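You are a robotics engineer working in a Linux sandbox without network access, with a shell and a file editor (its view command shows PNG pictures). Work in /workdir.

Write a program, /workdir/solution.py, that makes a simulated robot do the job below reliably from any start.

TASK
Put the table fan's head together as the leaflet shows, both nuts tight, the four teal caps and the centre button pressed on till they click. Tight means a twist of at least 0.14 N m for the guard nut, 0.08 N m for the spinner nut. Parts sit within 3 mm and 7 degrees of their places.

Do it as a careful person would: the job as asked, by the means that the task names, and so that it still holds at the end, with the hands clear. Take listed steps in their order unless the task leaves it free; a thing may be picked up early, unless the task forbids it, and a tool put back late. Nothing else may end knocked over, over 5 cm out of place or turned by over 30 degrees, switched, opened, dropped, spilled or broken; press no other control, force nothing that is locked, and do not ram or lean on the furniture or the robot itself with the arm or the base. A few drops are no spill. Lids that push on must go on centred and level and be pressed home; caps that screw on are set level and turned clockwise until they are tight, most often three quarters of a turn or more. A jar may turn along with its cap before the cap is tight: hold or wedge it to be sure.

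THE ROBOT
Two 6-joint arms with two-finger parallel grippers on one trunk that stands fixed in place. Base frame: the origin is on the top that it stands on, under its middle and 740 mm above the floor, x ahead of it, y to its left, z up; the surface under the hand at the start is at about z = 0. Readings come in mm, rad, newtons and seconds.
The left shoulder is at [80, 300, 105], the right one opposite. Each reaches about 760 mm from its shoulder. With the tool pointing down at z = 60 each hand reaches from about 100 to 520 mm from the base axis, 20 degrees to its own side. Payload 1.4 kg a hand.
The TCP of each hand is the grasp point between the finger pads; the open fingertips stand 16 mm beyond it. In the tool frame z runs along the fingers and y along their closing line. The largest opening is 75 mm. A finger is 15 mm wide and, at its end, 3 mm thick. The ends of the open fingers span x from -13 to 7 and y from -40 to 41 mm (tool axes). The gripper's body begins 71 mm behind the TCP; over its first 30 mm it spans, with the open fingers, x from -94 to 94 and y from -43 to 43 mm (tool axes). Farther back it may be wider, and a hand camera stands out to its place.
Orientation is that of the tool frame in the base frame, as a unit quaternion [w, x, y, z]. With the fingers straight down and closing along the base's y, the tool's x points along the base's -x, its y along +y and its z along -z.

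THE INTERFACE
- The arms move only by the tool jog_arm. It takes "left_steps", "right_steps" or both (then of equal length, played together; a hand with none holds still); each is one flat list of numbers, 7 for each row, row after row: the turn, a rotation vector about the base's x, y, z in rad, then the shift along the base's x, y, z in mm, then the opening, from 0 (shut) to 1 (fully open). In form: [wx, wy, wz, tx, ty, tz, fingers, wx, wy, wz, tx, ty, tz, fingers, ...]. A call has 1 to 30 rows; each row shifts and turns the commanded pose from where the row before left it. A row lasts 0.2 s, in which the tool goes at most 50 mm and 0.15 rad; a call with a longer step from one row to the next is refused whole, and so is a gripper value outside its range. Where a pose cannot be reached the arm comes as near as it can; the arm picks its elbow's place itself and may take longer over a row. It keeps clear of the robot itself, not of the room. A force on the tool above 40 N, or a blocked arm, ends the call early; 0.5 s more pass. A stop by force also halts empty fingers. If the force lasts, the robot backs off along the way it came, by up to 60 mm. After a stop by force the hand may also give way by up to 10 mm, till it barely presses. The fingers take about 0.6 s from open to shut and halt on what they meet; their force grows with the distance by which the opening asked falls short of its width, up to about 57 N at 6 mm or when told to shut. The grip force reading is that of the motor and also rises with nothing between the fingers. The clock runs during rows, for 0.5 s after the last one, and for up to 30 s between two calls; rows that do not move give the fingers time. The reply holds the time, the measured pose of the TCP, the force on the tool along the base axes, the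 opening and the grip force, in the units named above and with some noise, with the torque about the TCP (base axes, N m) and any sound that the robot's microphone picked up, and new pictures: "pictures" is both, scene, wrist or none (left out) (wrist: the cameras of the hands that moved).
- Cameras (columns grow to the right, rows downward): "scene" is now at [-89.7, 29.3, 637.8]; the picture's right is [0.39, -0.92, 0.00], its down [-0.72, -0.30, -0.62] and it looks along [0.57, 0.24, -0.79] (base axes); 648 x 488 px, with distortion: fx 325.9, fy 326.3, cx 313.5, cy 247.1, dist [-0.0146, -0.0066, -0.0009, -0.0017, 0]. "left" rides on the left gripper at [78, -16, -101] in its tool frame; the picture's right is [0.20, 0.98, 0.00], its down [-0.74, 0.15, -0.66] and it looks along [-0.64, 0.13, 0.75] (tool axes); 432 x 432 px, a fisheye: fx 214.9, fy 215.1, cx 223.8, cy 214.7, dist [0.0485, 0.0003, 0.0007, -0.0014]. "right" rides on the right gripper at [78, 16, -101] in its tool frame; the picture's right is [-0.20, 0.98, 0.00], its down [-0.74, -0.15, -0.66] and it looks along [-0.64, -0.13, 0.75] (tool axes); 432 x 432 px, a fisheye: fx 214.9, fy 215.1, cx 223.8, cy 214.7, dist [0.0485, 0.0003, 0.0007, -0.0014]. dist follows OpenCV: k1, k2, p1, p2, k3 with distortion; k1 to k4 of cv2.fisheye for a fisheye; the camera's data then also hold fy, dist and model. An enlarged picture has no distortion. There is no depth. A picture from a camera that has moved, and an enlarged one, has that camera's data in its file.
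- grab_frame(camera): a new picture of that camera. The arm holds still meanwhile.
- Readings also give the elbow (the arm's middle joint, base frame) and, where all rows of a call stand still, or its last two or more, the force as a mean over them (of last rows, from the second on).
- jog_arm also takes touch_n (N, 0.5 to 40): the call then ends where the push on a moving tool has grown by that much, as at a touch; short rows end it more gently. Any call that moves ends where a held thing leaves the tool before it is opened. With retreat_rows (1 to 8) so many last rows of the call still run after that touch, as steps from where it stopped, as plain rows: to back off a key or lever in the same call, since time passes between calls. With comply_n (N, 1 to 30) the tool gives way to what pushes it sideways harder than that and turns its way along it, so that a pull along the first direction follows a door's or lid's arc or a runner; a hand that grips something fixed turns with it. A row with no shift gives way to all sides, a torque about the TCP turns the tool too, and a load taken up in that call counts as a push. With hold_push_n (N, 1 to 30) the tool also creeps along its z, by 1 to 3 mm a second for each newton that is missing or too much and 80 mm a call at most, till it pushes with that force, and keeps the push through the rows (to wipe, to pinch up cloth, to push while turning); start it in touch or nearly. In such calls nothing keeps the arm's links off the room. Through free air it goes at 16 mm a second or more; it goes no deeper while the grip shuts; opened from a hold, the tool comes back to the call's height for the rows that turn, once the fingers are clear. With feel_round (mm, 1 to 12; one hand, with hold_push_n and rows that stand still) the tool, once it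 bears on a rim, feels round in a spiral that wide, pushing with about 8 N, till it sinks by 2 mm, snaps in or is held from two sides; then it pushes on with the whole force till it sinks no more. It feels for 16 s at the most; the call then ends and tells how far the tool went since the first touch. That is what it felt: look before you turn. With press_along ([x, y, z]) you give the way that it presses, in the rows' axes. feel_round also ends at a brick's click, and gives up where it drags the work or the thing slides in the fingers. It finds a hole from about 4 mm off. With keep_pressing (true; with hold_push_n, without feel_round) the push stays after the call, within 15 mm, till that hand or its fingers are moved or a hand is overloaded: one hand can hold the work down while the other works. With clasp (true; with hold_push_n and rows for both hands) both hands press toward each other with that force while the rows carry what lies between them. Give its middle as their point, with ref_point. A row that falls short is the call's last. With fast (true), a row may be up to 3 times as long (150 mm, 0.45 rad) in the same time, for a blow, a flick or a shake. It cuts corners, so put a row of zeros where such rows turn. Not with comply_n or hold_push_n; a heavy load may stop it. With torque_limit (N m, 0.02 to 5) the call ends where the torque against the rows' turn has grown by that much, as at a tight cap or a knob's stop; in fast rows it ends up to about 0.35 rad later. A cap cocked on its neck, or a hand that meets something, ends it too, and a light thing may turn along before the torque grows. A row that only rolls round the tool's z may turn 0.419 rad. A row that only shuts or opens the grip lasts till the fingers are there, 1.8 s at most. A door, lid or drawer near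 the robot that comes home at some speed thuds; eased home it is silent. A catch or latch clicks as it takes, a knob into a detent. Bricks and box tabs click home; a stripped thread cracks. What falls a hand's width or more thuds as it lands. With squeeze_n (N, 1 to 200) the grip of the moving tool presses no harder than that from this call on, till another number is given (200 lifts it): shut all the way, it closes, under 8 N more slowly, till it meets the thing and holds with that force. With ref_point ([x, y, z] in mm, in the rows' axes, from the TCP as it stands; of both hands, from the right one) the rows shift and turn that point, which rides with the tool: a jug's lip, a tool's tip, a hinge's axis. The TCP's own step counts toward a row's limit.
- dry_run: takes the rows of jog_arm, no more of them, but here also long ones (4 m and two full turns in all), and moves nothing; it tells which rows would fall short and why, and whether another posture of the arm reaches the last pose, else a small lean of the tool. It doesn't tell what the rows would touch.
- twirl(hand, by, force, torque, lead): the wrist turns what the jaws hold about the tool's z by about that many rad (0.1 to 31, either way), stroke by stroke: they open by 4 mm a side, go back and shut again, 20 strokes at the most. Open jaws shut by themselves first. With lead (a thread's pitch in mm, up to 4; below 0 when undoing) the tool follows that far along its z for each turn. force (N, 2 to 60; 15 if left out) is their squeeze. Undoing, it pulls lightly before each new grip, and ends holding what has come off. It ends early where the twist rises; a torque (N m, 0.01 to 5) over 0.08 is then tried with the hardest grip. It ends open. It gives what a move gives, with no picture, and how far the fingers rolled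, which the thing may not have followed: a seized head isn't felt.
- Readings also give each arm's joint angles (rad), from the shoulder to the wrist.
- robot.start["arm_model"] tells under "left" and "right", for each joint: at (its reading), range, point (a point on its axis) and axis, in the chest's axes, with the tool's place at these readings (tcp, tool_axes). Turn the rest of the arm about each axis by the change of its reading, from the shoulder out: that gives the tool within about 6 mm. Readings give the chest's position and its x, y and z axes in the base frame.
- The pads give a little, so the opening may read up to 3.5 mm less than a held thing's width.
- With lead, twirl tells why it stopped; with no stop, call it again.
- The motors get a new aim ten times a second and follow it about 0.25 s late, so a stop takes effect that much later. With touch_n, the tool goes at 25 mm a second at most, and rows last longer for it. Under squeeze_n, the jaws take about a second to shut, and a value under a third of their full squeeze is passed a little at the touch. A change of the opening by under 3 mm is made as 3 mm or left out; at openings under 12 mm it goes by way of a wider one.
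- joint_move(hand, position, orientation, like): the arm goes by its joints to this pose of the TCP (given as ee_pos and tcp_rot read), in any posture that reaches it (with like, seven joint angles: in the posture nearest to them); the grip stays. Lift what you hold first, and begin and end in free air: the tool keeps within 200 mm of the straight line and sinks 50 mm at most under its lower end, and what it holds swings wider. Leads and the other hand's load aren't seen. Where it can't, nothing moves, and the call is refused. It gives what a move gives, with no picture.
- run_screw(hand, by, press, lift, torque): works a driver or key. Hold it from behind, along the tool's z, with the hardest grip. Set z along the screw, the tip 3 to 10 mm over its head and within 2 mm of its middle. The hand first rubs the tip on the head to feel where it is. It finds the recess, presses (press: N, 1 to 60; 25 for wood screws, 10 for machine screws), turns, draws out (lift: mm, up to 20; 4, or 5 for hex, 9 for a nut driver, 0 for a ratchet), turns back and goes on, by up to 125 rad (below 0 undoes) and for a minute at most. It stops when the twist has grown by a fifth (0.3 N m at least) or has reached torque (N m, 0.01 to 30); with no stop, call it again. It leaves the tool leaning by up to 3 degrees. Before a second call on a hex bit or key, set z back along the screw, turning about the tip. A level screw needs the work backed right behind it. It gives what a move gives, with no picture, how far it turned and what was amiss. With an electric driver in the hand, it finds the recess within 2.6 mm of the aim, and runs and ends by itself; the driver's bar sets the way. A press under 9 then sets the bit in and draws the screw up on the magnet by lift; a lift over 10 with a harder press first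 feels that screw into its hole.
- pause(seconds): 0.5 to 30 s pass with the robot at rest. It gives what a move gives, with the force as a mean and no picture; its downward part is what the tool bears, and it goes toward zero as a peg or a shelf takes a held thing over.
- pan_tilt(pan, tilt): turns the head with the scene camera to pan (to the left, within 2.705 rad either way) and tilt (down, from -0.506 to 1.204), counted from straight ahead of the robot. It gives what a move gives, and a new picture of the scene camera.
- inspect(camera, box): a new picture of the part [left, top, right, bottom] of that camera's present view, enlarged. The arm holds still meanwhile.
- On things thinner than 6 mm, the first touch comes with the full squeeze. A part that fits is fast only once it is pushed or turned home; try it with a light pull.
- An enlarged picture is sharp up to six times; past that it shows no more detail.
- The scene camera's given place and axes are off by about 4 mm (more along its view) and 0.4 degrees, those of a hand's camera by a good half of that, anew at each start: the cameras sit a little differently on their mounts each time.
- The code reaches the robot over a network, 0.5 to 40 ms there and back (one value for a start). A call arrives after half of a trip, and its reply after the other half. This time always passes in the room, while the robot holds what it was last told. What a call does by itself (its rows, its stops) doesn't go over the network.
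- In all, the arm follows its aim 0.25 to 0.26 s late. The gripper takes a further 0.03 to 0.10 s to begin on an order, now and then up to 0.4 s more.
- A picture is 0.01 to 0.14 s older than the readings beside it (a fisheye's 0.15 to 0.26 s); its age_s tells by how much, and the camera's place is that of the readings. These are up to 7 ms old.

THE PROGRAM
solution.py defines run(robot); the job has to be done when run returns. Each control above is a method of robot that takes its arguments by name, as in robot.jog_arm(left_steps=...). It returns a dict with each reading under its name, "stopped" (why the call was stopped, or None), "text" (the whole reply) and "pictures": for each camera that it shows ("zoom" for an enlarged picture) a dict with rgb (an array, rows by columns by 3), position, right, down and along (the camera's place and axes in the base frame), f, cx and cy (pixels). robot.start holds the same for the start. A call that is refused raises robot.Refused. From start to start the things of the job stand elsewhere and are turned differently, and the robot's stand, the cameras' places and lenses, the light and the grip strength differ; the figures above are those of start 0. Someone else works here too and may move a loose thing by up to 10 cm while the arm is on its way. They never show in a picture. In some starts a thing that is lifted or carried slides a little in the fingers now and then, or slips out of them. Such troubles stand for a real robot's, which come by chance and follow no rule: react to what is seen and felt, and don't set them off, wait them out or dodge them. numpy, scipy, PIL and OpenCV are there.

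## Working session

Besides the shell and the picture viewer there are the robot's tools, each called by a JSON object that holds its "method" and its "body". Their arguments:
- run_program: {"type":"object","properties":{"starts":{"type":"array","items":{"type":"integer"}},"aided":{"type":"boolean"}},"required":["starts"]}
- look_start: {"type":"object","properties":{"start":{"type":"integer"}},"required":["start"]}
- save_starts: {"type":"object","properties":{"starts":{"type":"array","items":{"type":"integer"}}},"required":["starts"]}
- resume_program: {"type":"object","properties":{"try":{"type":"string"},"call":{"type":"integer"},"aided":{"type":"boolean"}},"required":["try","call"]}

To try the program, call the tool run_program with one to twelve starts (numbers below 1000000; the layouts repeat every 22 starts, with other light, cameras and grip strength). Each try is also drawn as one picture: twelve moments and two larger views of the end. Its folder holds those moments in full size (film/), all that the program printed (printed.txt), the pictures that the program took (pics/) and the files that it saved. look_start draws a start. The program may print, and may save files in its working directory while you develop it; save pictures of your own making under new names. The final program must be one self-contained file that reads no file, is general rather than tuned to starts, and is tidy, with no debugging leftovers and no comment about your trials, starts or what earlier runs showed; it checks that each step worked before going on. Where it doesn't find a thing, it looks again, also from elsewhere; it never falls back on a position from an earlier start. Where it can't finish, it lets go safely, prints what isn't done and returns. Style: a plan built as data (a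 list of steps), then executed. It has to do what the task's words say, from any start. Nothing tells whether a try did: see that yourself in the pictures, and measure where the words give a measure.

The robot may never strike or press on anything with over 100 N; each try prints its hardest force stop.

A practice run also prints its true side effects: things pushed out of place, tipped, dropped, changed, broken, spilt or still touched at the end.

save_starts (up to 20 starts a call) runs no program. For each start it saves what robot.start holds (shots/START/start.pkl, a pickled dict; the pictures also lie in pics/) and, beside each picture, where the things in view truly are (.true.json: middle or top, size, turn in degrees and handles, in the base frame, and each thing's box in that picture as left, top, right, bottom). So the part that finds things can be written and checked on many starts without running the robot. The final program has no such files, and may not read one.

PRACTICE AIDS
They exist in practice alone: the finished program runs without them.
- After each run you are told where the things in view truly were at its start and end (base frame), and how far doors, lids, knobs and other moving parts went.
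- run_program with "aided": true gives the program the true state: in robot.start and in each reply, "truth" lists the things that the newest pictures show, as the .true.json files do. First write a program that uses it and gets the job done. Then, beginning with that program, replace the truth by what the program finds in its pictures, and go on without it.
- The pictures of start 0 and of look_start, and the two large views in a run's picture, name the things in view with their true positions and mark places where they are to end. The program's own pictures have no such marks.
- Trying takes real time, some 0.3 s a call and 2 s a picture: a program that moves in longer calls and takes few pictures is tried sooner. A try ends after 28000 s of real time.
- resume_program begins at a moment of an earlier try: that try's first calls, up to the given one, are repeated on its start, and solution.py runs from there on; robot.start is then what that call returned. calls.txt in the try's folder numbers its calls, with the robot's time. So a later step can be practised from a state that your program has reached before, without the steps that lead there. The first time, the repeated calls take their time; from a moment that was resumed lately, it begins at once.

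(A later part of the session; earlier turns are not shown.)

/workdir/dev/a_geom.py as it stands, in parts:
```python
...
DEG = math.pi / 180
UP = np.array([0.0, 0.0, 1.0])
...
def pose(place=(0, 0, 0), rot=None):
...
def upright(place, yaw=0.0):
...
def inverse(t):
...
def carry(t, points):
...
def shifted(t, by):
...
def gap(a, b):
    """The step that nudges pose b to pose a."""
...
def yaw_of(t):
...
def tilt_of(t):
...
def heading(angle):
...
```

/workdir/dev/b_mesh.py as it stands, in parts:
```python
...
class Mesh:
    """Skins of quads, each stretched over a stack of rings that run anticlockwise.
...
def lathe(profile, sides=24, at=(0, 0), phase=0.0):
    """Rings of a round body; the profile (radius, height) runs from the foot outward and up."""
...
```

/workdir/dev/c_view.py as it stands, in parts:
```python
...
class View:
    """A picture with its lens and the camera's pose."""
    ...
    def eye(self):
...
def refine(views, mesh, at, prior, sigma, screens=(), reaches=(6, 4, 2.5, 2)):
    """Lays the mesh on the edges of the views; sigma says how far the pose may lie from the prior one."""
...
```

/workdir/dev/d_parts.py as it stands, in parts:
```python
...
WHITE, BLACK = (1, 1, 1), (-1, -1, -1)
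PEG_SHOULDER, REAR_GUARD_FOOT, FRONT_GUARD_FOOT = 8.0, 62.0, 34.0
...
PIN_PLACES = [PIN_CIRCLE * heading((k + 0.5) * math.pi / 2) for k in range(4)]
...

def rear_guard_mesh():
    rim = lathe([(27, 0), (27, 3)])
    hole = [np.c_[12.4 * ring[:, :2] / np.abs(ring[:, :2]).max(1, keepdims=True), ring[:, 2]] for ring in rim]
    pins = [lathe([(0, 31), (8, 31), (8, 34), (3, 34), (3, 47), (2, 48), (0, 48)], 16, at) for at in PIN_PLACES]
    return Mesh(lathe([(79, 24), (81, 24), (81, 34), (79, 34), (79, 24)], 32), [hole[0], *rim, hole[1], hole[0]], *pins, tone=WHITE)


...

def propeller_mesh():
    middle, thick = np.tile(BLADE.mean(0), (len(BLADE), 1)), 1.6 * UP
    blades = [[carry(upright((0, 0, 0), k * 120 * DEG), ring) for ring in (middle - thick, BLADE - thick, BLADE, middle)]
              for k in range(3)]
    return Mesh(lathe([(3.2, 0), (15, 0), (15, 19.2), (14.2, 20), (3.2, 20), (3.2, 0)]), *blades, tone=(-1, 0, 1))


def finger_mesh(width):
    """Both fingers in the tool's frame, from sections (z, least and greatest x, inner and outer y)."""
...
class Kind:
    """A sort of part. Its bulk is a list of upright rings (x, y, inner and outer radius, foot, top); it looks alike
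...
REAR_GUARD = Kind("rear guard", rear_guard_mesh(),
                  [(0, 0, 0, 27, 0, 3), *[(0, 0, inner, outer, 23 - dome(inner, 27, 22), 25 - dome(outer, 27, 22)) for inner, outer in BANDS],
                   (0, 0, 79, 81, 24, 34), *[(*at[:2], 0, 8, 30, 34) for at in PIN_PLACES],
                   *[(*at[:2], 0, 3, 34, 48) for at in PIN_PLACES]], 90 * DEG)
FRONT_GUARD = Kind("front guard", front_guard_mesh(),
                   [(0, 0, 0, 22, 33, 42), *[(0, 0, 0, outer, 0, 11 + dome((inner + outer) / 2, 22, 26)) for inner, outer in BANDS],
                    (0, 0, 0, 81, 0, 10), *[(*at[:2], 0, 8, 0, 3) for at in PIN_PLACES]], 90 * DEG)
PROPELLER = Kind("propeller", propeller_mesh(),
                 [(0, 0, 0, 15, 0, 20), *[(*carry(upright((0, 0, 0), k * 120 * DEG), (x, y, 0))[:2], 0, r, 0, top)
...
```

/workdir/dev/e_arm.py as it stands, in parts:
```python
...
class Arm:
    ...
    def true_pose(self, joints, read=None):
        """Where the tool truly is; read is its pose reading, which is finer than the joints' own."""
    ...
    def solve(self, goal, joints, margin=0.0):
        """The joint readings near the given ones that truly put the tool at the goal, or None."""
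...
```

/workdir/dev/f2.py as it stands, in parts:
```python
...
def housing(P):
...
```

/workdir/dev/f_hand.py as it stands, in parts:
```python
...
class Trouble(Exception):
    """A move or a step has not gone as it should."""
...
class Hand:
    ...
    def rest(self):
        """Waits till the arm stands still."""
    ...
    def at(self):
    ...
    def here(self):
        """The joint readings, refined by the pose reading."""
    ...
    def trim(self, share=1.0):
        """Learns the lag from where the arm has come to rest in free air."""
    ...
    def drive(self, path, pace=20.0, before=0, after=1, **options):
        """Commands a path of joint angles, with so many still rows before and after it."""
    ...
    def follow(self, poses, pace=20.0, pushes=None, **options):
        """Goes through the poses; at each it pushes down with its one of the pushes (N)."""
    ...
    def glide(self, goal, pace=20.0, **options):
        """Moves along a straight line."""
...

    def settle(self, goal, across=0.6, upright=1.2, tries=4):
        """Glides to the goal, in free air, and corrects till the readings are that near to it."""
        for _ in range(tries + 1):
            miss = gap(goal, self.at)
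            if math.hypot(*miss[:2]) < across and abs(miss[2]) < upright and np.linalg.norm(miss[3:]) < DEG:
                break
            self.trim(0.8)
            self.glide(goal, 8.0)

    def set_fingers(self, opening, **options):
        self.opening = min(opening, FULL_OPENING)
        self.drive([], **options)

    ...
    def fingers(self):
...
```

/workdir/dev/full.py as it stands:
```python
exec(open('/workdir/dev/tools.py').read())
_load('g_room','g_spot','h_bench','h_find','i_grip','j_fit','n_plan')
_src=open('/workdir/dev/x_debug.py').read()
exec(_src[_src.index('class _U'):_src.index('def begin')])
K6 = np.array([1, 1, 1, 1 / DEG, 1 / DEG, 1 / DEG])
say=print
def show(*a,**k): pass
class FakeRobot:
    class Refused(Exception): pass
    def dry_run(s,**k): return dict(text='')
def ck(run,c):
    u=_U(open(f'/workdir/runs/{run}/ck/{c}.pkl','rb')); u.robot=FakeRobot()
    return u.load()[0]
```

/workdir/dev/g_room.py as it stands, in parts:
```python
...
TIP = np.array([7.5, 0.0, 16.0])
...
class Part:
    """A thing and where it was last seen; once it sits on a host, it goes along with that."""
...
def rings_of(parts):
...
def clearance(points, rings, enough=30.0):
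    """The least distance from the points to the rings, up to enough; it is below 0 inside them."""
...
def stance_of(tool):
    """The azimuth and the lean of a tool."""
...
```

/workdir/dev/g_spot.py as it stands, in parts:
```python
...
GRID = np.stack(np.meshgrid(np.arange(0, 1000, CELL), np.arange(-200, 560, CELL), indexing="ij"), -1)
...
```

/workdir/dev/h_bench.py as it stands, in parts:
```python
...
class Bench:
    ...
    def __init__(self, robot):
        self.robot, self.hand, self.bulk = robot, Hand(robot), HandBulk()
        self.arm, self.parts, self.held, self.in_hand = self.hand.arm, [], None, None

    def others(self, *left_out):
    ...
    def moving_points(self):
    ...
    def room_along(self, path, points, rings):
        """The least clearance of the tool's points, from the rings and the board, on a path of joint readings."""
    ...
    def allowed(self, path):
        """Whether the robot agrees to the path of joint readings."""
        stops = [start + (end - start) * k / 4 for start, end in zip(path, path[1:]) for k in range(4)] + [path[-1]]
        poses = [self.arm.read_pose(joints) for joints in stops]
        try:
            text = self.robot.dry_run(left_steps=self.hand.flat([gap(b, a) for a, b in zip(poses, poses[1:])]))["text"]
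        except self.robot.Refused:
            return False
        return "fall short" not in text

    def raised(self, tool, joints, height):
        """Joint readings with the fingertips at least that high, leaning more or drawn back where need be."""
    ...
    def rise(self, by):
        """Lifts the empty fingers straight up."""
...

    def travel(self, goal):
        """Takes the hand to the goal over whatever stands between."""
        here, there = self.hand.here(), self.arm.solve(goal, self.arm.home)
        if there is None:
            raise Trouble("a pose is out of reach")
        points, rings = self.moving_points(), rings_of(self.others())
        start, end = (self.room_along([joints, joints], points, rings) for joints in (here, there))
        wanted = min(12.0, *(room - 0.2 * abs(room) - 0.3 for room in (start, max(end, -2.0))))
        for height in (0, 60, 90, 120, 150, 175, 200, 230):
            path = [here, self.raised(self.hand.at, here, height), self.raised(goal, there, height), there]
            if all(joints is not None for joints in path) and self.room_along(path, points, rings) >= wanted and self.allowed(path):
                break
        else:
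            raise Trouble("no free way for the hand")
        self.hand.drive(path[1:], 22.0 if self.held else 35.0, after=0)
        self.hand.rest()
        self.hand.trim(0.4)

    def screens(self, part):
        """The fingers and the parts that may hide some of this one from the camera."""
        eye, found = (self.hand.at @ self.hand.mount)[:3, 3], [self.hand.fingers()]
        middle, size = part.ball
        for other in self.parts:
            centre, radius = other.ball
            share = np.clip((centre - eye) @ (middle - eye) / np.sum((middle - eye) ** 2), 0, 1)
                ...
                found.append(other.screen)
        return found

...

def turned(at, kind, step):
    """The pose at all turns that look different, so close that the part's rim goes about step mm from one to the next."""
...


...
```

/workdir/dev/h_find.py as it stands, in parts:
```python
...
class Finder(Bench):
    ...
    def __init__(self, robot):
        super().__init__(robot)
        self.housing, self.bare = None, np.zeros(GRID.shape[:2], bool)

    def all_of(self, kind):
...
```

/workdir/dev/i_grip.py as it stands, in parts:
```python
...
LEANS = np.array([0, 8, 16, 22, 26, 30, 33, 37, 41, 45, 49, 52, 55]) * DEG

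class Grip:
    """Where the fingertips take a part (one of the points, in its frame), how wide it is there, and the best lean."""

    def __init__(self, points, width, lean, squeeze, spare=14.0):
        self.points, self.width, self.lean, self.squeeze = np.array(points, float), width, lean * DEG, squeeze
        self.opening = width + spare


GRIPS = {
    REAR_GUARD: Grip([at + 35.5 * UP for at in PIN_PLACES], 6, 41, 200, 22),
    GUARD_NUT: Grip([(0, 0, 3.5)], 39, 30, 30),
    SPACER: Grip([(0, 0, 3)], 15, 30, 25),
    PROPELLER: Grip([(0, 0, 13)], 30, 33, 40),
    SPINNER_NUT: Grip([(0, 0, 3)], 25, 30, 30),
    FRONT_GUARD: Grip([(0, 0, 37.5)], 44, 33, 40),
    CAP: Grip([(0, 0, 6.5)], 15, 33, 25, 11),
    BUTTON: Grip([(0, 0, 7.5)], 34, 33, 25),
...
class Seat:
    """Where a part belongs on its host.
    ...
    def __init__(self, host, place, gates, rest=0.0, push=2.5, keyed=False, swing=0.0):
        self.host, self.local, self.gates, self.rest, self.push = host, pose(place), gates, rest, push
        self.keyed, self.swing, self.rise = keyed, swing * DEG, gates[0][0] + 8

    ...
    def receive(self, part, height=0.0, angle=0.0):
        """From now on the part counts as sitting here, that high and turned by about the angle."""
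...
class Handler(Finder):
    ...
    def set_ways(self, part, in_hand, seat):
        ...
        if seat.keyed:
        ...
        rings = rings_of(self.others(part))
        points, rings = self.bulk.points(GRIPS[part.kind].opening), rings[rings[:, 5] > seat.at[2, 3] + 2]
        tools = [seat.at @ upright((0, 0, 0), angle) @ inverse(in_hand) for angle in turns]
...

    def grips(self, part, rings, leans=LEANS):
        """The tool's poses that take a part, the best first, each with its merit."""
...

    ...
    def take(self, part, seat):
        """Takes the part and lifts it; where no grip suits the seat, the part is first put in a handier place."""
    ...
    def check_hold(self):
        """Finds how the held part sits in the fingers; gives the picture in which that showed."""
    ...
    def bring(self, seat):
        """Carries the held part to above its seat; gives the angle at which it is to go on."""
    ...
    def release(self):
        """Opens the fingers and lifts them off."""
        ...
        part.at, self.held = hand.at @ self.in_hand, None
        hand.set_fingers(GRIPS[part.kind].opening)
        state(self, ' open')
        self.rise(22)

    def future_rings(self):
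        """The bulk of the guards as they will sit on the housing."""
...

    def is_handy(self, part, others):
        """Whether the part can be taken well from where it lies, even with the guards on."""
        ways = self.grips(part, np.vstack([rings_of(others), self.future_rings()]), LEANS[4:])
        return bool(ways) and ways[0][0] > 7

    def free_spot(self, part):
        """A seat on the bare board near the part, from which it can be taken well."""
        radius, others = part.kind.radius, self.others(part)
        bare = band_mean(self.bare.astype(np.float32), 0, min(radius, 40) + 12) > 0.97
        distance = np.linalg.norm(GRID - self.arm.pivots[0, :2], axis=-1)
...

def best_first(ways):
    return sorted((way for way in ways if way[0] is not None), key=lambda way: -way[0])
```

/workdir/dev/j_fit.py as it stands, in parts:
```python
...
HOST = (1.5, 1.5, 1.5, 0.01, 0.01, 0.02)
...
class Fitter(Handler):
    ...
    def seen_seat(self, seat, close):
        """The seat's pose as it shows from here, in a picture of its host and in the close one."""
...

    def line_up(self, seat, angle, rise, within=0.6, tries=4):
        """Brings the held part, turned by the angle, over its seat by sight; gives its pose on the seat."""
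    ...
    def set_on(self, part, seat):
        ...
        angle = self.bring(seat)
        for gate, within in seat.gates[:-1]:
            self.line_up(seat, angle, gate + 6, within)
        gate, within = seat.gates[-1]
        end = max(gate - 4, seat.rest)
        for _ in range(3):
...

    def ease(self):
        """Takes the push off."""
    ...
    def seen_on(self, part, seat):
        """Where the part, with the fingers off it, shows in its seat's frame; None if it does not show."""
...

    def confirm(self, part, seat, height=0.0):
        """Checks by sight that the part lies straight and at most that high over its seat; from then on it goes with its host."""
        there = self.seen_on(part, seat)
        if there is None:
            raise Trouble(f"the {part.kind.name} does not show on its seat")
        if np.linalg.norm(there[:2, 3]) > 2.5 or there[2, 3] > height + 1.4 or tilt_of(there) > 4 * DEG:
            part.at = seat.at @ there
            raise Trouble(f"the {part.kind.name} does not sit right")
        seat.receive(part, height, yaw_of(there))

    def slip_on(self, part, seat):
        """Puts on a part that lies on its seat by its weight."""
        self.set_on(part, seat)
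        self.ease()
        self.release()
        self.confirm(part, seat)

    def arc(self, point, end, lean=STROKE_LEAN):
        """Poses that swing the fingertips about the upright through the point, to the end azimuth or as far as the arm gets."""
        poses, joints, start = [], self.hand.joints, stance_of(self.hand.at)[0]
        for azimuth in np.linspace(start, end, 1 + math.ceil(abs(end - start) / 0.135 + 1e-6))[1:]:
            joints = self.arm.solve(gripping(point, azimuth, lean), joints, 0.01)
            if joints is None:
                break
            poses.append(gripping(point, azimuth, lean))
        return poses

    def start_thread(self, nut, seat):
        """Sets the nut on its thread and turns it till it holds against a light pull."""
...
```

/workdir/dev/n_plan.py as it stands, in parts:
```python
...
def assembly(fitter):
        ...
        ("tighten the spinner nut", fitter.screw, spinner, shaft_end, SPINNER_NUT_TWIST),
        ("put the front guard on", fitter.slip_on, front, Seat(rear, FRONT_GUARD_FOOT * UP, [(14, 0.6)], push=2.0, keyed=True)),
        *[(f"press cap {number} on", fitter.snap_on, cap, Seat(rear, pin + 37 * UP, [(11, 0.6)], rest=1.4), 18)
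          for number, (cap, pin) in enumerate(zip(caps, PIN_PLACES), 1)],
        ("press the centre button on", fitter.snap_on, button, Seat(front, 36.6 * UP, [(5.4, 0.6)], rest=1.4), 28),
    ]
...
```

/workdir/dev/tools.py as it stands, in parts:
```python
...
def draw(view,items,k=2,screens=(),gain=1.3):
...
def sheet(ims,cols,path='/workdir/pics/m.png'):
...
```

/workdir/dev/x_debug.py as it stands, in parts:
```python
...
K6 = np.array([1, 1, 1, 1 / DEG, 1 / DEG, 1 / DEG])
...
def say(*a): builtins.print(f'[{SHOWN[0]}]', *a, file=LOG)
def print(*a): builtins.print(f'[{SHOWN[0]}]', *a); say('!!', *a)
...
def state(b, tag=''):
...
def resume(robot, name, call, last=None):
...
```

```bash
cd /workdir/dev; mkdir -p old032; cp [a-n]_*.py old032/; python - <<'EOF'
import re
def sub(f,a,b,n=1):
    s=open(f).read(); assert s.count(a)>=1,(f,a); open(f,'w').write(s.replace(a,b) if n==0 else s.replace(a,b,n))
def between(f,a,b,new):
    s=open(f).read(); i=s.index(a); j=s.index(b,i) if b else len(s); open(f,'w').write(s[:i]+new+s[j:])

# parts
between('d_parts.py','def rear_guard_mesh','def propeller_mesh','''def rim(foot, top):
    return lathe([(79, foot), (81, foot), (81, top), (79, top), (79, foot)], 32)


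def posts(shoulder):
    return [lathe([(0, 31), (8, 31), (8, shoulder), (3, shoulder), (3, 47), (2, 48), (0, 48)], 16, at) for at in PIN_PLACES]


def hub(foot):
    return lathe([(r, foot + z) for r, z in ((6.2, 0), (22, 0), (22, 8), (21, 9), (7.2, 9), (6.2, 8), (6.2, 0))])


def rear_guard_mesh():
    plate = lathe([(27, 0), (27, 3)])
    hole = [np.c_[12.4 * ring[:, :2] / np.abs(ring[:, :2]).max(1, keepdims=True), ring[:, 2]] for ring in plate]
    return Mesh(rim(24, 34), [hole[0], *plate, hole[1], hole[0]], *posts(34), tone=WHITE)


def front_guard_mesh():
    eyes = [lathe([(3.4, 0), (8, 0), (8, 3), (3.4, 3), (3.4, 0)], 16, at) for at in PIN_PLACES]
    return Mesh(rim(0, 10), hub(33), *eyes, tone=WHITE)


''')
sub('d_parts.py','PROPELLER = Kind(','''CAGE = Kind("cage", Mesh(rim(24, 44), hub(67), *posts(37), tone=WHITE),
            np.vstack([REAR_GUARD.bulk, FRONT_GUARD.bulk + np.array([0, 0, 0, 0, 1, 1]) * FRONT_GUARD_FOOT]), 90 * DEG)
PROPELLER = Kind(''')

# hand
between('f_hand.py','    def settle','    def set_fingers','''    def settle(self, goal, across=0.6, upright=1.2, tries=7):
        """Creeps to the goal, in free air, till the readings are that near to it."""
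        for _ in range(tries):
            miss = gap(goal, self.at)
            if math.hypot(*miss[:2]) < across and abs(miss[2]) < upright and np.linalg.norm(miss[3:]) < DEG:
                break
            self.trim(0.9)
            self.glide(goal, np.clip(np.linalg.norm(miss[:3]) / 6, 0.5, 6.0))

    def sink(self, goal, push):
        """Creeps straight down till the tool is at the goal or bears on something, and then pushes down (N)."""
        self.trim()
        height = self.at[2, 3] - goal[2, 3]
        for left in np.arange(height - 2.5, -6.0, -2.5):
            self.follow([shifted(goal, left * UP)], 0.7)
            if self.at[2, 3] < goal[2, 3] + 0.5 or self.force[2] > 2.0:
                break
        self.follow([shifted(goal, (self.at[2, 3] - goal[2, 3] - 0.5) * UP)], 2.0, [push], after=2)

''')

# bench
between('h_bench.py','    def travel','    def screens','''    def climbs(self, joints, height):
        """Paths of joint readings up to the height: straight, or drawing back from the fan first."""
        tool = self.arm.true_pose(joints)
        away = (carry(tool, TIP) - (self.housing.place if self.housing else 0)) * [1, 1, 0]
        for back in (0, 20, 40) if np.linalg.norm(away) > 60 else (0,):
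            aside = shifted(tool, back * away / max(np.linalg.norm(away), 1))
            low = self.arm.solve(aside, joints, 0.02) if back else joints
            high = None if low is None else self.raised(aside, low, height)
            if high is not None:
                yield [joints, low, high]

    def travel(self, goal):
        """Takes the hand to the goal over whatever stands between."""
        ends = [self.hand.here(), self.arm.solve(goal, self.arm.home)]
        if ends[1] is None:
            raise Trouble("a pose is out of reach")
        points, rings = self.moving_points(), rings_of(self.others())

        def lack(path, wanted):
            """How far a path falls short of the wanted clearance; at 1 it is too tight."""
            return max(0.0, wanted - self.room_along(path, points, rings)) / max(1.5, wanted - 3)

        rooms = [self.room_along([joints, joints], points, rings) for joints in ends]
        wanted = [min(12.0, room - 0.2 * abs(room) - 0.3) for room in (rooms[0], max(rooms[1], -2.0))]
        ways = []
        for height in (0, 60, 90, 120, 150, 175, 200, 230):
            legs = [best_first((-lack(path, least), path) for path in self.climbs(joints, height)) for joints, least in zip(ends, wanted)]
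            if all(legs):
                (up_merit, up), (down_merit, down) = legs[0][0], legs[1][0]
                ways.append((min(up_merit, down_merit, -lack([up[-1], down[-1]], 12.0)), up + down[::-1]))
                if ways[-1][0] == 0 and self.allowed(ways[-1][1]):
                    path = ways[-1][1]
                    break
        else:
            path = next((path for merit, path in best_first(ways) if -1 < merit < 0 and self.allowed(path)), None)
            say('tight travel', [round(way[0], 2) for way in ways])
        if path is None:
            raise Trouble("no free way for the hand")
        self.hand.drive(path[1:], 22.0 if self.held else 35.0, after=0)
        self.hand.rest()
        self.hand.trim(0.4)

''')
sub('h_bench.py','''self.arm, self.parts, self.held, self.in_hand = self.hand.arm, [], None, None''','''self.arm, self.parts, self.housing, self.held, self.in_hand = self.hand.arm, [], None, None, None''')
sub('h_find.py','''self.housing, self.bare = None, np.zeros(GRID.shape[:2], bool)''','''self.bare = np.zeros(GRID.shape[:2], bool)''')
sub('h_bench.py','''        stops = [start + (end - start) * k / 4 for start, end in zip(path, path[1:]) for k in range(4)] + [path[-1]]''',
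'''        stops = [start + (end - start) * k / 4 for start, end in zip(path, path[1:]) for k in range(4) if (start != end).any()] + [path[-1]] * 2''')
sub('h_bench.py','''def turned(at''','''def best_first(ways):
    """Those pairs of a merit and a way that have a merit, sorted by it."""
    return sorted((way for way in ways if way[0] is not None), key=lambda way: -way[0])


def turned(at''')
between('i_grip.py','\n\ndef best_first',None,'')

# grips
between('i_grip.py','class Grip','GRIPS =','''class Grip:
    """Where the fingertips take a part (one of the points, in its frame), how wide it is there, and the best lean.

    The fingers open by so much beyond that width to take the part, and to let go of it.
    """

    def __init__(self, points, width, lean, squeeze, spare=(14.0, 14.0)):
        self.points, self.width, self.lean, self.squeeze = np.array(points, float), width, lean * DEG, squeeze
        self.opening, self.parting = width + np.array(spare)


''')
sub('i_grip.py','6, 41, 200, 22)','6, 41, 200, (22, 22))')
sub('i_grip.py','Grip([(0, 0, 6.5)], 15, 33, 25, 11)','Grip([(0, 0, 7.2)], 15, 33, 25, (11, 6))')
sub('i_grip.py','self.keyed, self.swing, self.rise = keyed, swing * DEG, gates[0][0] + 8','self.keyed, self.swing, self.rise, self.misses = keyed, swing * DEG, gates[0][0] + 8, 0')
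between('i_grip.py','        points, rings = self.bulk.points(GRIPS[part.kind].opening), rings[','    def grips','''        points, rings = self.bulk.points(GRIPS[part.kind].parting), rings[rings[:, 5] > seat.at[2, 3] + 2]
        ways = []
        for tool in (seat.at @ upright((0, 0, 0), angle) @ inverse(in_hand) for angle in turns):
            merit = self.merit(tool, seat.rise, points, rings, -2.0, seat.swing)
            if merit is not None:
                line_of_sight = np.linspace(carry(tool, TIP), (tool @ self.hand.mount)[:3, 3], 30)[4:]
                ways.append((merit + clearance(line_of_sight, rings, 6.0), tool))
        return best_first(ways)

''')
sub('i_grip.py','''        hand.set_fingers(GRIPS[part.kind].opening)
        state(self, ' open')''','''        hand.set_fingers(GRIPS[part.kind].parting)
        state(self, ' open')''')
between('i_grip.py','    def future_rings','    def free_spot','''    def is_handy(self, part, others):
        """Whether the part can be taken well from where it lies, even with the guards on."""
        cage = Part(CAGE, pose(REAR_GUARD_FOOT * UP), self.housing)
        if np.linalg.norm((part.place - cage.place)[:2]) < CAGE.radius + part.kind.radius + 3:
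            return False
        ways = self.grips(part, rings_of(others + [cage]), LEANS[4:10])
        return bool(ways) and ways[0][0] > 7

''')
sub('i_grip.py','''< 150
''','''< 160
''')

# fitting
between('j_fit.py','    def line_up','    def ease','''    def line_up(self, seat, angle, gate, within, aside=(0, 0, 0)):
        """Brings the held part, turned by the angle, by sight to just over a gate; gives its pose on the seat."""
        for tries_left in range(6, -1, -1):
            home = self.seen_seat(seat, self.check_hold()) @ upright(aside, angle)
            if not seat.keyed:
                home = home @ upright((0, 0, 0), yaw_of(inverse(home) @ self.held.at))
            miss = gap(self.held.at, home @ pose(gate * UP))
            say(' miss', miss * K6)
            off, height = math.hypot(*miss[:2]), miss[2]
            if not tries_left or off < within * (1.5 - tries_left / 12) and 0 < height < 4.5 and np.linalg.norm(miss[3:]) < 1.5 * DEG:
                return home
            height = 5.0 if off > within + 1.5 or height < 0.5 else min(max(height - 1.5, 2.2), 3.0)
            self.hand.settle(home @ pose((gate + height) * UP) @ inverse(self.in_hand), 0.7 * within, 1.5, 5)

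    def lower(self, seat, home):
        """Lets the held part down through the last gate; tells whether it then shows on its seat."""
        hand, gate = self.hand, seat.gates[-1][0]
        entry, near, end = (home @ pose(max(height, seat.rest) * UP) @ inverse(self.in_hand) for height in (gate - 3.5, seat.rest + 3, 0))
        hand.sink(entry, seat.push)
        state(self, ' entered')
        if end[2, 3] + 1 < hand.at[2, 3] < entry[2, 3] + 2 and entry[2, 3] > end[2, 3]:
            hand.glide(near if near[2, 3] < hand.at[2, 3] else shifted(end, (hand.at[2, 3] - end[2, 3]) * UP), 4.0)
            hand.sink(end, seat.push)
            state(self, ' lowered')
        there = carry(inverse(self.seen_seat(seat, self.check_hold())), self.held.place)
        say(' over', there)
        return there[2] < seat.rest + min(1.3, (gate - seat.rest) / 2)

    def set_on(self, part, seat):
        """Takes the part and lets it down on its seat; it stays in the fingers."""
        if self.held is not part:
            self.take(part, seat)
        angle = self.bring(seat)
        for gate, within in seat.gates[:-1]:
            home = self.line_up(seat, angle, gate, within)
            self.hand.glide(home @ pose(max(gate - 45, seat.gates[-1][0] + 5, *[g + 5 for g, _ in seat.gates if g < gate]) * UP) @ inverse(self.in_hand), 5.0)
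        for _ in range(4):
            aside = min(seat.misses // 2, 3) * 0.5 * heading(2.4 * seat.misses)
            home = self.line_up(seat, angle, *seat.gates[-1], aside)
            if self.lower(seat, home):
                return
            seat.misses += 1
            self.ease()
            self.hand.settle(home @ pose((seat.gates[-1][0] + 6) * UP) @ inverse(self.in_hand), 2.0, 1.5)
        raise Trouble(f"the {part.kind.name} does not go on")

''')
sub('j_fit.py','''        for gate, within in seat.gates[:-1]:
            home = self.line_up(seat, angle, gate, within)
            self.hand.glide(home @ pose(max(gate - 45, seat.gates[-1][0] + 5, *[g + 5 for g, _ in seat.gates if g < gate]) * UP) @ inverse(self.in_hand), 5.0)
''','''        for gate, (below, _) in zip(seat.gates, seat.gates[1:]):
            home = self.line_up(seat, angle, *gate)
            self.hand.trim()
            self.hand.glide(home @ pose((below + 6) * UP) @ inverse(self.in_hand), 4.0)
''')
between('j_fit.py','    def confirm','    def arc','''    def confirm(self, part, seat, height=0.0):
        """Checks by sight that the part, just let go of on its seat, has stayed straight and at most that high over it."""
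        for _ in range(3):
            there = self.seen_on(part, seat)
            if there is not None and np.linalg.norm(there[:2, 3]) < 2.5 and there[2, 3] < height + 1.6 and tilt_of(there) < 4 * DEG:
                break
            self.rise(12)
        else:
            if there is not None:
                part.at = seat.at @ there
                raise Trouble(f"the {part.kind.name} does not sit right")
            there = inverse(seat.at) @ part.at
        seat.receive(part, height, yaw_of(there))

    def slip_on(self, part, seat):
        """Puts on a part that lies on its seat by its weight."""
        self.set_on(part, seat)
        self.ease()
        self.release()
        self.confirm(part, seat)

    def close_cage(self, front, seat):
        """Puts the front guard on; from then on both guards are one thing to the camera."""
        self.slip_on(front, seat)
        self.parts.remove(front)
        seat.host.kind = CAGE

''')
sub('n_plan.py','fitter.slip_on, front,','fitter.close_cage, front,')
sub('n_plan.py','Seat(front, 36.6 * UP,','Seat(rear, (FRONT_GUARD_FOOT + 36.6) * UP,')
EOF
cat > x6.py <<'EOF'

def run(robot):
    resume(robot, '032_start5', 526)
EOF
sh mk.sh x6.py
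```

```text
(no output)
```

{"method": "resume_program", "body": {"try": "032_start5", "call": 526}}

```text
start 5: the program crashed; ended at 992 s after 227 calls; force stops 0; side effects: fan clip2 is still touched; picture: runs/035_start5/film.png
truly, at the start (base frame, mm): rear guard middle [712.0, 89.0, 35.0], turned 179.0 degrees; shaft spacer middle [535.0, 260.0, 24.0], turned -180.0 degrees; fan propeller middle [695.0, 271.0, 21.0], turned -173.0 degrees; front guard middle [260.0, 83.0, 32.0], turned 180.0 degrees; guard nut middle [480.0, 187.0, 17.0], turned 0.0 degrees; spinner nut middle [298.0, 217.0, 20.0], turned -146.0 degrees; guard cap middle [372.0, 121.0, 18.0], turned -14.0 degrees; guard cap middle [346.0, 200.0, 18.0], turned -147.0 degrees; guard cap middle [340.0, 252.0, 18.0], turned -87.0 degrees; guard cap middle [410.0, 120.0, 18.0], turned -166.0 degrees; centre button middle [184.0, 255.0, 18.0], turned -156.0 degrees; fan job board middle [510.0, 145.0, 21.0], turned -180.0 degrees; fan head leaflet middle [556.0, -154.0, 133.0], turned 178.0 degrees; fan housing middle [510.0, 100.0, 69.0], turned -180.0 degrees
truly, at the end (base frame, mm): rear guard middle [510.0, 100.0, 97.0], turned -179.0 degrees; shaft spacer middle [510.0, 100.0, 93.0], turned 162.0 degrees; fan propeller middle [508.0, 104.0, 108.0], turned 168.0 degrees; front guard middle [510.0, 100.0, 128.0], turned -179.0 degrees; guard nut middle [510.0, 100.0, 82.0], turned -33.0 degrees; spinner nut middle [510.0, 100.0, 127.0], turned -108.0 degrees; guard cap middle [445.0, 163.0, 117.0], turned -46.0 degrees; guard cap middle [573.0, 165.0, 117.0], turned -157.0 degrees; guard cap middle [572.0, 40.0, 128.0], turned -117.0 degrees; guard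 cap middle [447.0, 34.0, 117.0], turned -127.0 degrees; centre button middle [184.0, 255.0, 18.0], turned -156.0 degrees; fan housing middle [510.0, 100.0, 69.0], turned 180.0 degrees; fan job board middle [510.0, 145.0, 21.0], turned 180.0 degrees; fan head leaflet middle [556.0, -154.0, 133.0], turned 178.0 degrees
[62] press cap 4 on: a pose is out of reach
[62] press cap 4 on: no way to set the cap
[62] press cap 4 on: no way to set the cap
[62] press cap 4 on: no way to set the cap
[62] ['press cap 4 on', 'press the centre button on']
Traceback (most recent call last):
  File "solution.py", line 1950, in run
    resume(robot, '032_start5', 526)
    ~~~~~~^^^^^^^^^^^^^^^^^^^^^^^^^^
  File "solution.py", line 1947, in resume
    if not last: b.withdraw()
                 ~~~~~~~~~~^^
  File "solution.py", line 1823, in withdraw
    self.move_aside(self.held)
    ~~~~~~~~~~~~~~~^^^^^^^^^^^
  File "solution.py", line 1563, in move_aside
    self.put_down(seat)
    ~~~~~~~~~~~~~^^^^^^
  File "solution.py", line 1547, in put_down
    angle = self.bring(seat)
  File "solution.py", line 1509, in bring
    raise Trouble(f"no way to set the {self.held.kind.name}")
<run_path>.Trouble: no way to set the cap
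```

```bash
cd /workdir/runs/035_start5; cut -c1-120 log.txt | grep -v "  lying\| push \| shut \| down \| open " | sed 's/ M \[.*//; s/ w[0-9.]* g[0-9.]*//' | head -150
```

```text
[0] == put the front guard on call 526 t718 wall363 cpu1
[0] way front guard merit 39.3 [-48.25 33.00]
[5]  held 0.68 [-0.38 -0.70 0.07 -0.39 0.03 0.05] 42.0
[6]  held 0.61 [-0.01 0.08 -0.38 0.48 0.02 -0.06] 42.0
[7]  host 0.66 [0.05 -0.51 0.07 0.02 0.40 0.33]
[7]  miss [-1.13 0.74 2.93 0.97 0.77 -0.36]
[8]  held 0.63 [-0.04 -0.04 0.12 -0.26 0.14 -0.10] 42.0
[9]  host 0.61 [0.59 0.15 0.47 0.06 0.08 0.33]
[9]  miss [0.53 -0.80 5.22 -0.42 -0.09 -0.13]
[10]  held 0.60 [0.11 0.06 -0.12 0.22 -0.17 0.08] 42.0
[11]  host 0.65 [0.07 -0.50 0.60 -0.12 0.14 -0.02]
[11]  miss [0.33 0.19 3.54 0.21 0.02 0.32]
[11]  entered t761 tip [500.10 109.06 145.66] az-48.3 lean32.0 F [-0.64 0.13 -1.38]
[11]  lowered t766 tip [500.54 109.32 143.00] az-48.1 lean33.0 F [0.54 -0.42 2.26]
[12]  held 0.63 [-0.23 0.30 0.05 0.37 0.26 -0.30] 42.0
[13]  host 0.63 [-0.03 -0.34 -0.88 0.13 0.19 0.04]
[13]  over [0.36 0.34 -0.04]
[15]  host 0.60 [0.05 -0.84 -0.25 0.16 0.00 -0.02]
[15]  on front guard 0.61 [0.39 -0.01 -0.23] tilt 0.6 yaw -0.0
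[15] == press cap 1 on call 570 t770 wall462 cpu5
[15] way cap merit 26.2 [-18.98 33.00]
[18]  held 0.91 [0.62 -0.07 0.37 -1.15 -0.08 0.12] 14.1
[19]  held 0.81 [-0.14 0.13 0.10 0.16 0.01 0.29] 14.1
[20]  host 0.61 [1.14 -0.27 0.05 0.07 0.22 0.13]
[20]  miss [-2.61 1.11 10.32 0.15 0.36 -0.00]
[21]  held 0.82 [-0.01 0.01 0.00 -0.01 0.02 0.24] 14.1
[22]  host 0.59 [0.70 -0.31 -0.41 0.23 0.17 -0.29]
[22]  miss [0.41 0.47 6.14 -0.21 -0.02 0.00]
[23]  held 0.86 [0.01 0.00 -0.00 -0.01 -0.02 0.15] 14.1
[24]  host 0.56 [0.46 -0.99 -0.31 0.27 0.15 -0.08]
[24]  miss [0.54 0.17 -1.13 -0.09 0.21 0.00]
[25]  held 0.88 [0.03 -0.00 -0.01 0.06 -0.09 0.34] 14.1
[26]  host 0.61 [0.85 -0.60 -0.15 0.36 0.15 0.01]
[26]  miss [-0.96 0.29 0.89 0.18 0.41 0.00]
[27]  held 0.85 [-0.04 0.00 0.00 -0.03 0.10 0.23] 14.1
[28]  host 0.60 [0.60 0.00 -0.28 0.35 0.21 -0.03]
[28]  miss [0.24 -0.24 2.05 0.00 0.27 0.00]
[28]  entered t838 tip [563.48 173.12 118.16] az-28.8 lean31.9 F [-0.48 0.47 1.38]
[29]  held 0.81 [-0.15 0.04 0.07 -0.03 0.02 0.16] 14.1
[30]  host 0.31 [0.24 0.27 3.12 -0.21 -0.55 -1.23]
[30]  over [-1.83 -0.10 -3.05]
[30]    >> ['heard: snap']
[32]  host 0.43 [0.43 0.89 -0.77 0.72 0.60 0.66]
[32]  on cap 0.87 [-0.91 1.23 1.22] tilt 0.5 yaw -6.7
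[32] == press cap 2 on call 634 t851 wall602 cpu9
[32] way cap merit 28.2 [-14.86 33.00]
[35]  held 0.91 [0.60 -0.06 0.54 -0.02 -0.11 0.04] 13.9
[36]  held 0.75 [-0.12 0.11 0.02 0.12 0.10 -0.04] 13.9
[37]  host 0.55 [-0.63 -0.21 -0.12 0.24 0.15 0.48]
[37]  miss [2.27 2.45 11.06 0.08 -0.16 -0.00]
[38]  held 0.68 [0.07 -0.06 -0.02 -0.02 -0.01 -0.10] 13.9
[39]  host 0.56 [-0.74 -1.11 0.09 0.09 -0.02 0.27]
[39]  miss [0.45 0.70 4.86 -0.01 0.09 0.00]
[40]  held 0.70 [0.05 -0.02 -0.02 0.03 -0.06 -0.24] 13.9
[41]  host 0.55 [-0.72 -1.02 0.29 0.03 0.03 0.13]
[41]  miss [-0.13 -0.02 3.12 0.26 -0.22 -0.00]
[41]  entered t895 tip [432.82 172.23 119.66] az-48.5 lean32.5 F [0.30 -0.75 0.12]
[41]  lowered t900 tip [432.78 172.47 116.68] az-48.6 lean33.1 F [-0.12 0.01 2.90]
[42]  held 0.72 [-0.18 -0.00 0.04 -0.19 0.31 0.33] 13.9
[43]  host 0.57 [-1.25 0.15 -0.67 0.16 0.23 0.04]
[43]  over [0.16 -0.44 0.95]
[43]    >> ['heard: snap']
[45]  host 0.47 [-1.18 -1.59 -0.05 0.20 0.29 0.15]
[45]  on cap 0.87 [-0.13 -0.01 0.28] tilt 0.4 yaw -35.4
[45] == press cap 3 on call 686 t912 wall737 cpu13
[45] way cap merit 23.1 [-12.08 49.00]
[48]  held 0.96 [-0.35 0.48 0.39 0.89 -0.50 0.55] 14.0
[49]  held 0.83 [-0.18 -0.12 -0.04 -0.13 0.13 -0.21] 14.0
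[50]  host 0.68 [0.83 -0.18 -0.38 -0.11 0.24 0.01]
[50]  miss [0.79 -0.77 9.89 0.04 -0.18 0.00]
[51]  held 0.79 [-0.02 -0.01 0.02 0.04 -0.10 -0.08] 14.0
[52]  host 0.68 [0.24 0.30 -0.18 -0.04 0.28 0.07]
[52]  miss [0.17 -0.56 4.32 -0.16 -0.08 0.00]
[52]  entered t947 tip [438.63 44.09 118.15] az25.4 lean48.6 F [-0.05 0.36 1.52]
[53]  held 0.84 [0.20 0.18 -0.04 0.07 0.09 0.63] 14.0
[54]  host 0.65 [0.86 0.14 -0.45 0.04 0.22 0.17]
[54]  over [-0.31 0.16 1.43]
[54]    >> ['heard: snap']
[56]  host 0.56 [0.10 0.19 0.11 -0.17 0.21 0.39]
[56]  on cap 0.85 [1.42 1.61 -0.28] tilt 0.5 yaw 34.8
[56] == press cap 4 on call 725 t960 wall830 cpu17
[56] way cap merit 18.3 [-9.01 37.00]
[59]  held 0.95 [-0.07 -0.11 0.36 0.08 -0.37 -0.05] 13.9
[60]  held 0.88 [0.53 -0.53 0.18 -3.08 -3.49 0.19] 13.9
[62]  host lost 0.26
[62]  miss [4.54 -0.74 16.61 -3.94 -4.78 -0.00]
[62] !! press cap 4 on: a pose is out of reach
[62] == press cap 4 on call 746 t985 wall858 cpu20
[62] !! press cap 4 on: no way to set the cap
[62] == press cap 4 on call 748 t987 wall860 cpu20
[62] !! press cap 4 on: no way to set the cap
[62] == press cap 4 on call 750 t989 wall863 cpu20
[62] !! press cap 4 on: no way to set the cap
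[62] !! ['press cap 4 on', 'press the centre button on']
[62] aside cap [570.01 45.95 137.61] [644.00 170.00 11.00]
```

```bash
cd /workdir/dev; python dv.py 035_start5 4 0.9 27 28 29 30 32 56 58 59 60 61 62 41
```

```text
(no output)
```

View /workdir/pics/m.png

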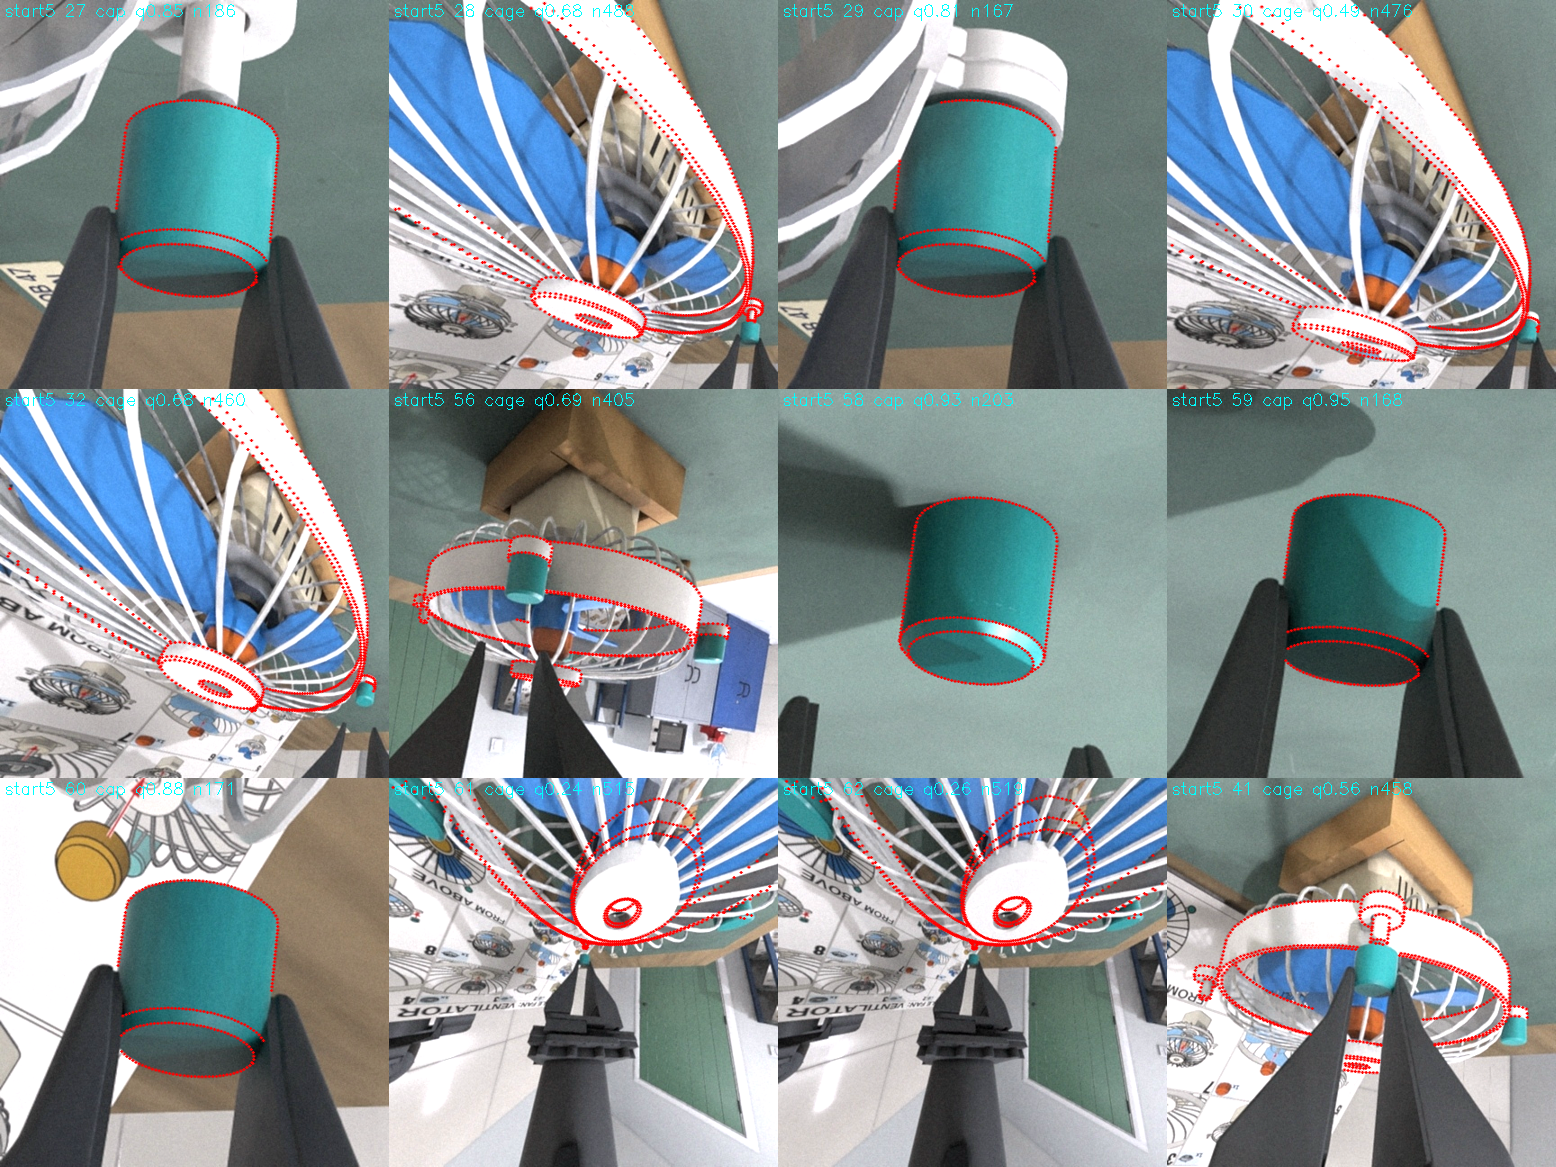

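```bash
cd /workdir/dev; cat > t6.py <<'EOF'
exec(open('/workdir/dev/full.py').read())
import time
KN={k.name:k for k in list(globals().values()) if isinstance(k,Kind)}
def rv(run,n):
    d=pickle.load(open(f'/workdir/runs/{run}/dbg/{n:03d}.pkl','rb'))
    v=View(dict(rgb=cv2.imdecode(d['jpg'],1),f=d['focal'][0],fy=d['focal'][1],cx=d['middle'][0],cy=d['middle'][1],model='fisheye' if d['fisheye'] else '',dist=d['fisheye']),d['camera'])
    un=lambda L:[(KN[m].mesh if isinstance(m,str) else finger_mesh(m),a) for m,a in L]
    v.name=d['name']; v.items=un(d['items']); v.screens=un(d['screens']); return v
for run,c,n,local in [('035_start5',570,29,PIN_PLACES[0]+37*UP),('035_start5',570,31,PIN_PLACES[0]+37*UP),('035_start5',634,42,PIN_PLACES[1]+37*UP),('035_start5',686,53,PIN_PLACES[2]+37*UP),('035_start5',686,55,PIN_PLACES[2]+37*UP),('035_start5',725,60,PIN_PLACES[3]+37*UP),
    ('032_start5',181,110,65*UP),('032_start5',305,151,77*UP),('032_start5',384,166,87*UP),('032_start5',424,181,107*UP),('032_start5',424,183,107*UP)]:
    b=ck(run,c); host=b.all_of(CAGE)[0] if run[:3]=='035' else b.housing
    close,wide=rv(run,n),rv(run,n+1); mesh=host.kind.mesh; part=close.items[0][1]
    print(run,n,wide.name)
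    t=time.time()
    starts=[wide.items[0][1]]+[shifted(host.at,s*2.5*e) for e in np.eye(3) for s in (1,-1)]+[host.at]
    fits=[refine([wide],mesh,s,host.at,HOST,wide.screens,(8,6,4,3,2)) for s in starts]
    best=max(fits,key=lambda f:f.quality); print('  ',np.array([f.quality for f in fits]),f'{time.time()-t:.1f}s',gap(best.at,host.at)*K6)
    for R in ((2,),(3,2),(8,5,3,2),(14,8,5,3,2)):
        f=refine([wide,close],mesh,best.at,host.at,HOST,wide.screens,R)
        print('     ',R,f'{f.quality:.2f}',carry(inverse(f.at@pose(local)),part[:3,3]))
EOF
python t6.py
```

```text
035_start5 29 cage q0.49 n476
   [0.49 0.67 0.65 0.63 0.65 0.47 0.66 0.66] 0.3s [ 0.27 -0.73 -1.12  0.57  0.3  -0.08]
      (2,) 0.52 [-1.06  0.11  1.4 ]
      (3, 2) 0.55 [-1.2   0.24  1.53]
      (8, 5, 3, 2) 0.55 [-1.2   0.25  1.53]
      (14, 8, 5, 3, 2) 0.55 [-1.18  0.24  1.52]
035_start5 31 cage q0.68 n460
   [0.67 0.67 0.67 0.67 0.48 0.66 0.68 0.66] 0.3s [ 0.49  0.81 -0.9   0.73  0.54  0.13]
      (2,) 0.43 [-0.64  1.01  1.15]
      (3, 2) 0.44 [-0.68  0.95  1.05]
      (8, 5, 3, 2) 0.48 [-0.75  0.74  0.72]
      (14, 8, 5, 3, 2) 0.51 [-0.4   0.25  0.48]
035_start5 42 cage q0.62 n391
   [0.61 0.61 0.61 0.6  0.59 0.55 0.59 0.61] 0.3s [-0.63 -0.39 -0.99  0.1   0.16  0.44]
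      (2,) 0.56 [-0.02 -0.28  1.1 ]
      (3, 2) 0.57 [ 0.15 -0.43  0.96]
      (8, 5, 3, 2) 0.61 [0.16 0.23 1.08]
      (14, 8, 5, 3, 2) 0.61 [0.13 0.26 1.1 ]
035_start5 53 cage q0.62 n377
   [0.61 0.6  0.61 0.61 0.61 0.61 0.62 0.6 ] 0.3s [ 0.31 -0.55 -0.43 -0.1   0.29  0.2 ]
      (2,) 0.64 [-0.43  0.45  1.4 ]
      (3, 2) 0.65 [-0.49  0.43  1.42]
      (8, 5, 3, 2) 0.66 [-0.48  0.42  1.42]
      (14, 8, 5, 3, 2) 0.67 [-0.31  0.17  1.43]
035_start5 55 cage q0.69 n405
   [0.69 0.69 0.69 0.67 0.67 0.67 0.69 0.7 ] 0.3s [ 0.52  0.64 -0.08 -0.02  0.11  0.64]
      (2,) 0.47 [ 1.35  1.59 -0.15]
      (3, 2) 0.57 [ 1.42  1.61 -0.27]
      (8, 5, 3, 2) 0.60 [ 0.6   1.22 -0.02]
      (14, 8, 5, 3, 2) 0.61 [ 0.57  1.22 -0.01]
035_start5 60 cage q0.24 n515
   [0.28 0.24 0.12 0.14 0.21 0.23 0.13 0.18] 0.3s [ 2.35 -1.14  5.09 -0.19  0.18  0.11]
      (2,) 0.26 [ 1.83  0.   22.5 ]
      (3, 2) 0.26 [ 1.77 -0.01 22.47]
      (8, 5, 3, 2) 0.31 [ 1.26 -0.11 22.28]
      (14, 8, 5, 3, 2) 0.34 [-0.29  1.31 23.34]
032_start5 110 housing q0.54 n211
   [0.51 0.5  0.5  0.53 0.5  0.49 0.5  0.51] 0.1s [ 0.    0.2  -0.55  0.1   0.07 -0.12]
      (2,) 0.61 [0.48 0.15 5.67]
      (3, 2) 0.61 [0.52 0.16 5.65]
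      (8, 5, 3, 2) 0.61 [0.5  0.16 5.65]
      (14, 8, 5, 3, 2) 0.60 [0.51 0.16 5.65]
032_start5 151 housing q0.54 n249
   [0.58 0.51 0.57 0.59 0.42 0.56 0.55 0.57] 0.2s [ 0.22  0.75 -1.14 -0.19  0.17  0.06]
      (2,) 0.64 [0.11 0.33 0.15]
      (3, 2) 0.66 [0.11 0.33 0.15]
      (8, 5, 3, 2) 0.66 [0.11 0.33 0.14]
      (14, 8, 5, 3, 2) 0.66 [0.11 0.33 0.15]
032_start5 166 housing q0.49 n202
   [0.5  0.34 0.47 0.48 0.48 0.44 0.48 0.49] 0.2s [-0.12  0.48 -0.77 -0.15  0.13  0.04]
      (2,) 0.46 [-0.83  0.07 -0.03]
      (3, 2) 0.46 [-0.84  0.04 -0.  ]
      (8, 5, 3, 2) 0.47 [-0.83  0.04 -0.  ]
      (14, 8, 5, 3, 2) 0.47 [-0.84  0.04  0.  ]
032_start5 181 housing q0.43 n171
   [0.47 0.48 0.46 0.44 0.32 0.39 0.29 0.45] 0.2s [ 0.15  1.36  0.12 -0.09  0.11  0.06]
      (2,) 0.44 [ 0.24 -0.04  5.75]
      (3, 2) 0.43 [ 0.23 -0.05  5.74]
      (8, 5, 3, 2) 0.42 [ 0.13 -0.16  5.76]
      (14, 8, 5, 3, 2) 0.46 [ 0.16 -0.09  5.77]
032_start5 183 housing q0.42 n170
   [0.42 0.43 0.43 0.44 0.43 0.44 0.44 0.43] 0.2s [ 0.34 -0.44 -0.14  0.1   0.03 -0.06]
      (2,) 0.42 [0.04 0.04 6.28]
      (3, 2) 0.43 [0.05 0.04 6.29]
      (8, 5, 3, 2) 0.43 [0.1  0.06 6.24]
      (14, 8, 5, 3, 2) 0.45 [0.05 0.04 6.29]
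```

```bash
cd /workdir/dev; cat > /tmp/q.py <<'EOF'
exec(open('/workdir/dev/t6.py').read().split("for run,c,n")[0])
b=ck('035_start5',725); host=b.all_of(CAGE)[0]; v=rv('035_start5',61); print(v.eye, host.place, v.focal, v.fisheye)
b2=ck('035_start5',746); print(b2.hand.tip, np.array(stance_of(b2.hand.at))/DEG, b2.hand.force, b2.hand.aim-b2.hand.joints)
rng=np.random.default_rng(0); mesh=host.kind.mesh
fits=[refine([v],mesh,shifted(host.at,rng.normal(size=3)*4),host.at,np.multiply(HOST,3),v.screens,(10,8,6,4,3,2)) for k in range(40)]
f=max(fits,key=lambda f:f.quality); print(f.quality,gap(f.at,host.at)*K6)
sheet([draw(v,[(mesh,host.at)],1.6,v.screens),draw(v,[(mesh,f.at)],1.6,v.screens)],2)
EOF
python /tmp/q.py
```

```text
[466.16 116.23 187.17] [499.48 109.35  73.  ] [100.7 100.7] None
[569.44  46.44 143.63] [-41.38  38.04] [-1.53  0.61 -0.19] [ 0.   -0.01  0.04 -0.01  0.   -0.01]
0.5742793791574279 [ 6.13 -3.58  3.39  0.26  0.48 -0.77]
```

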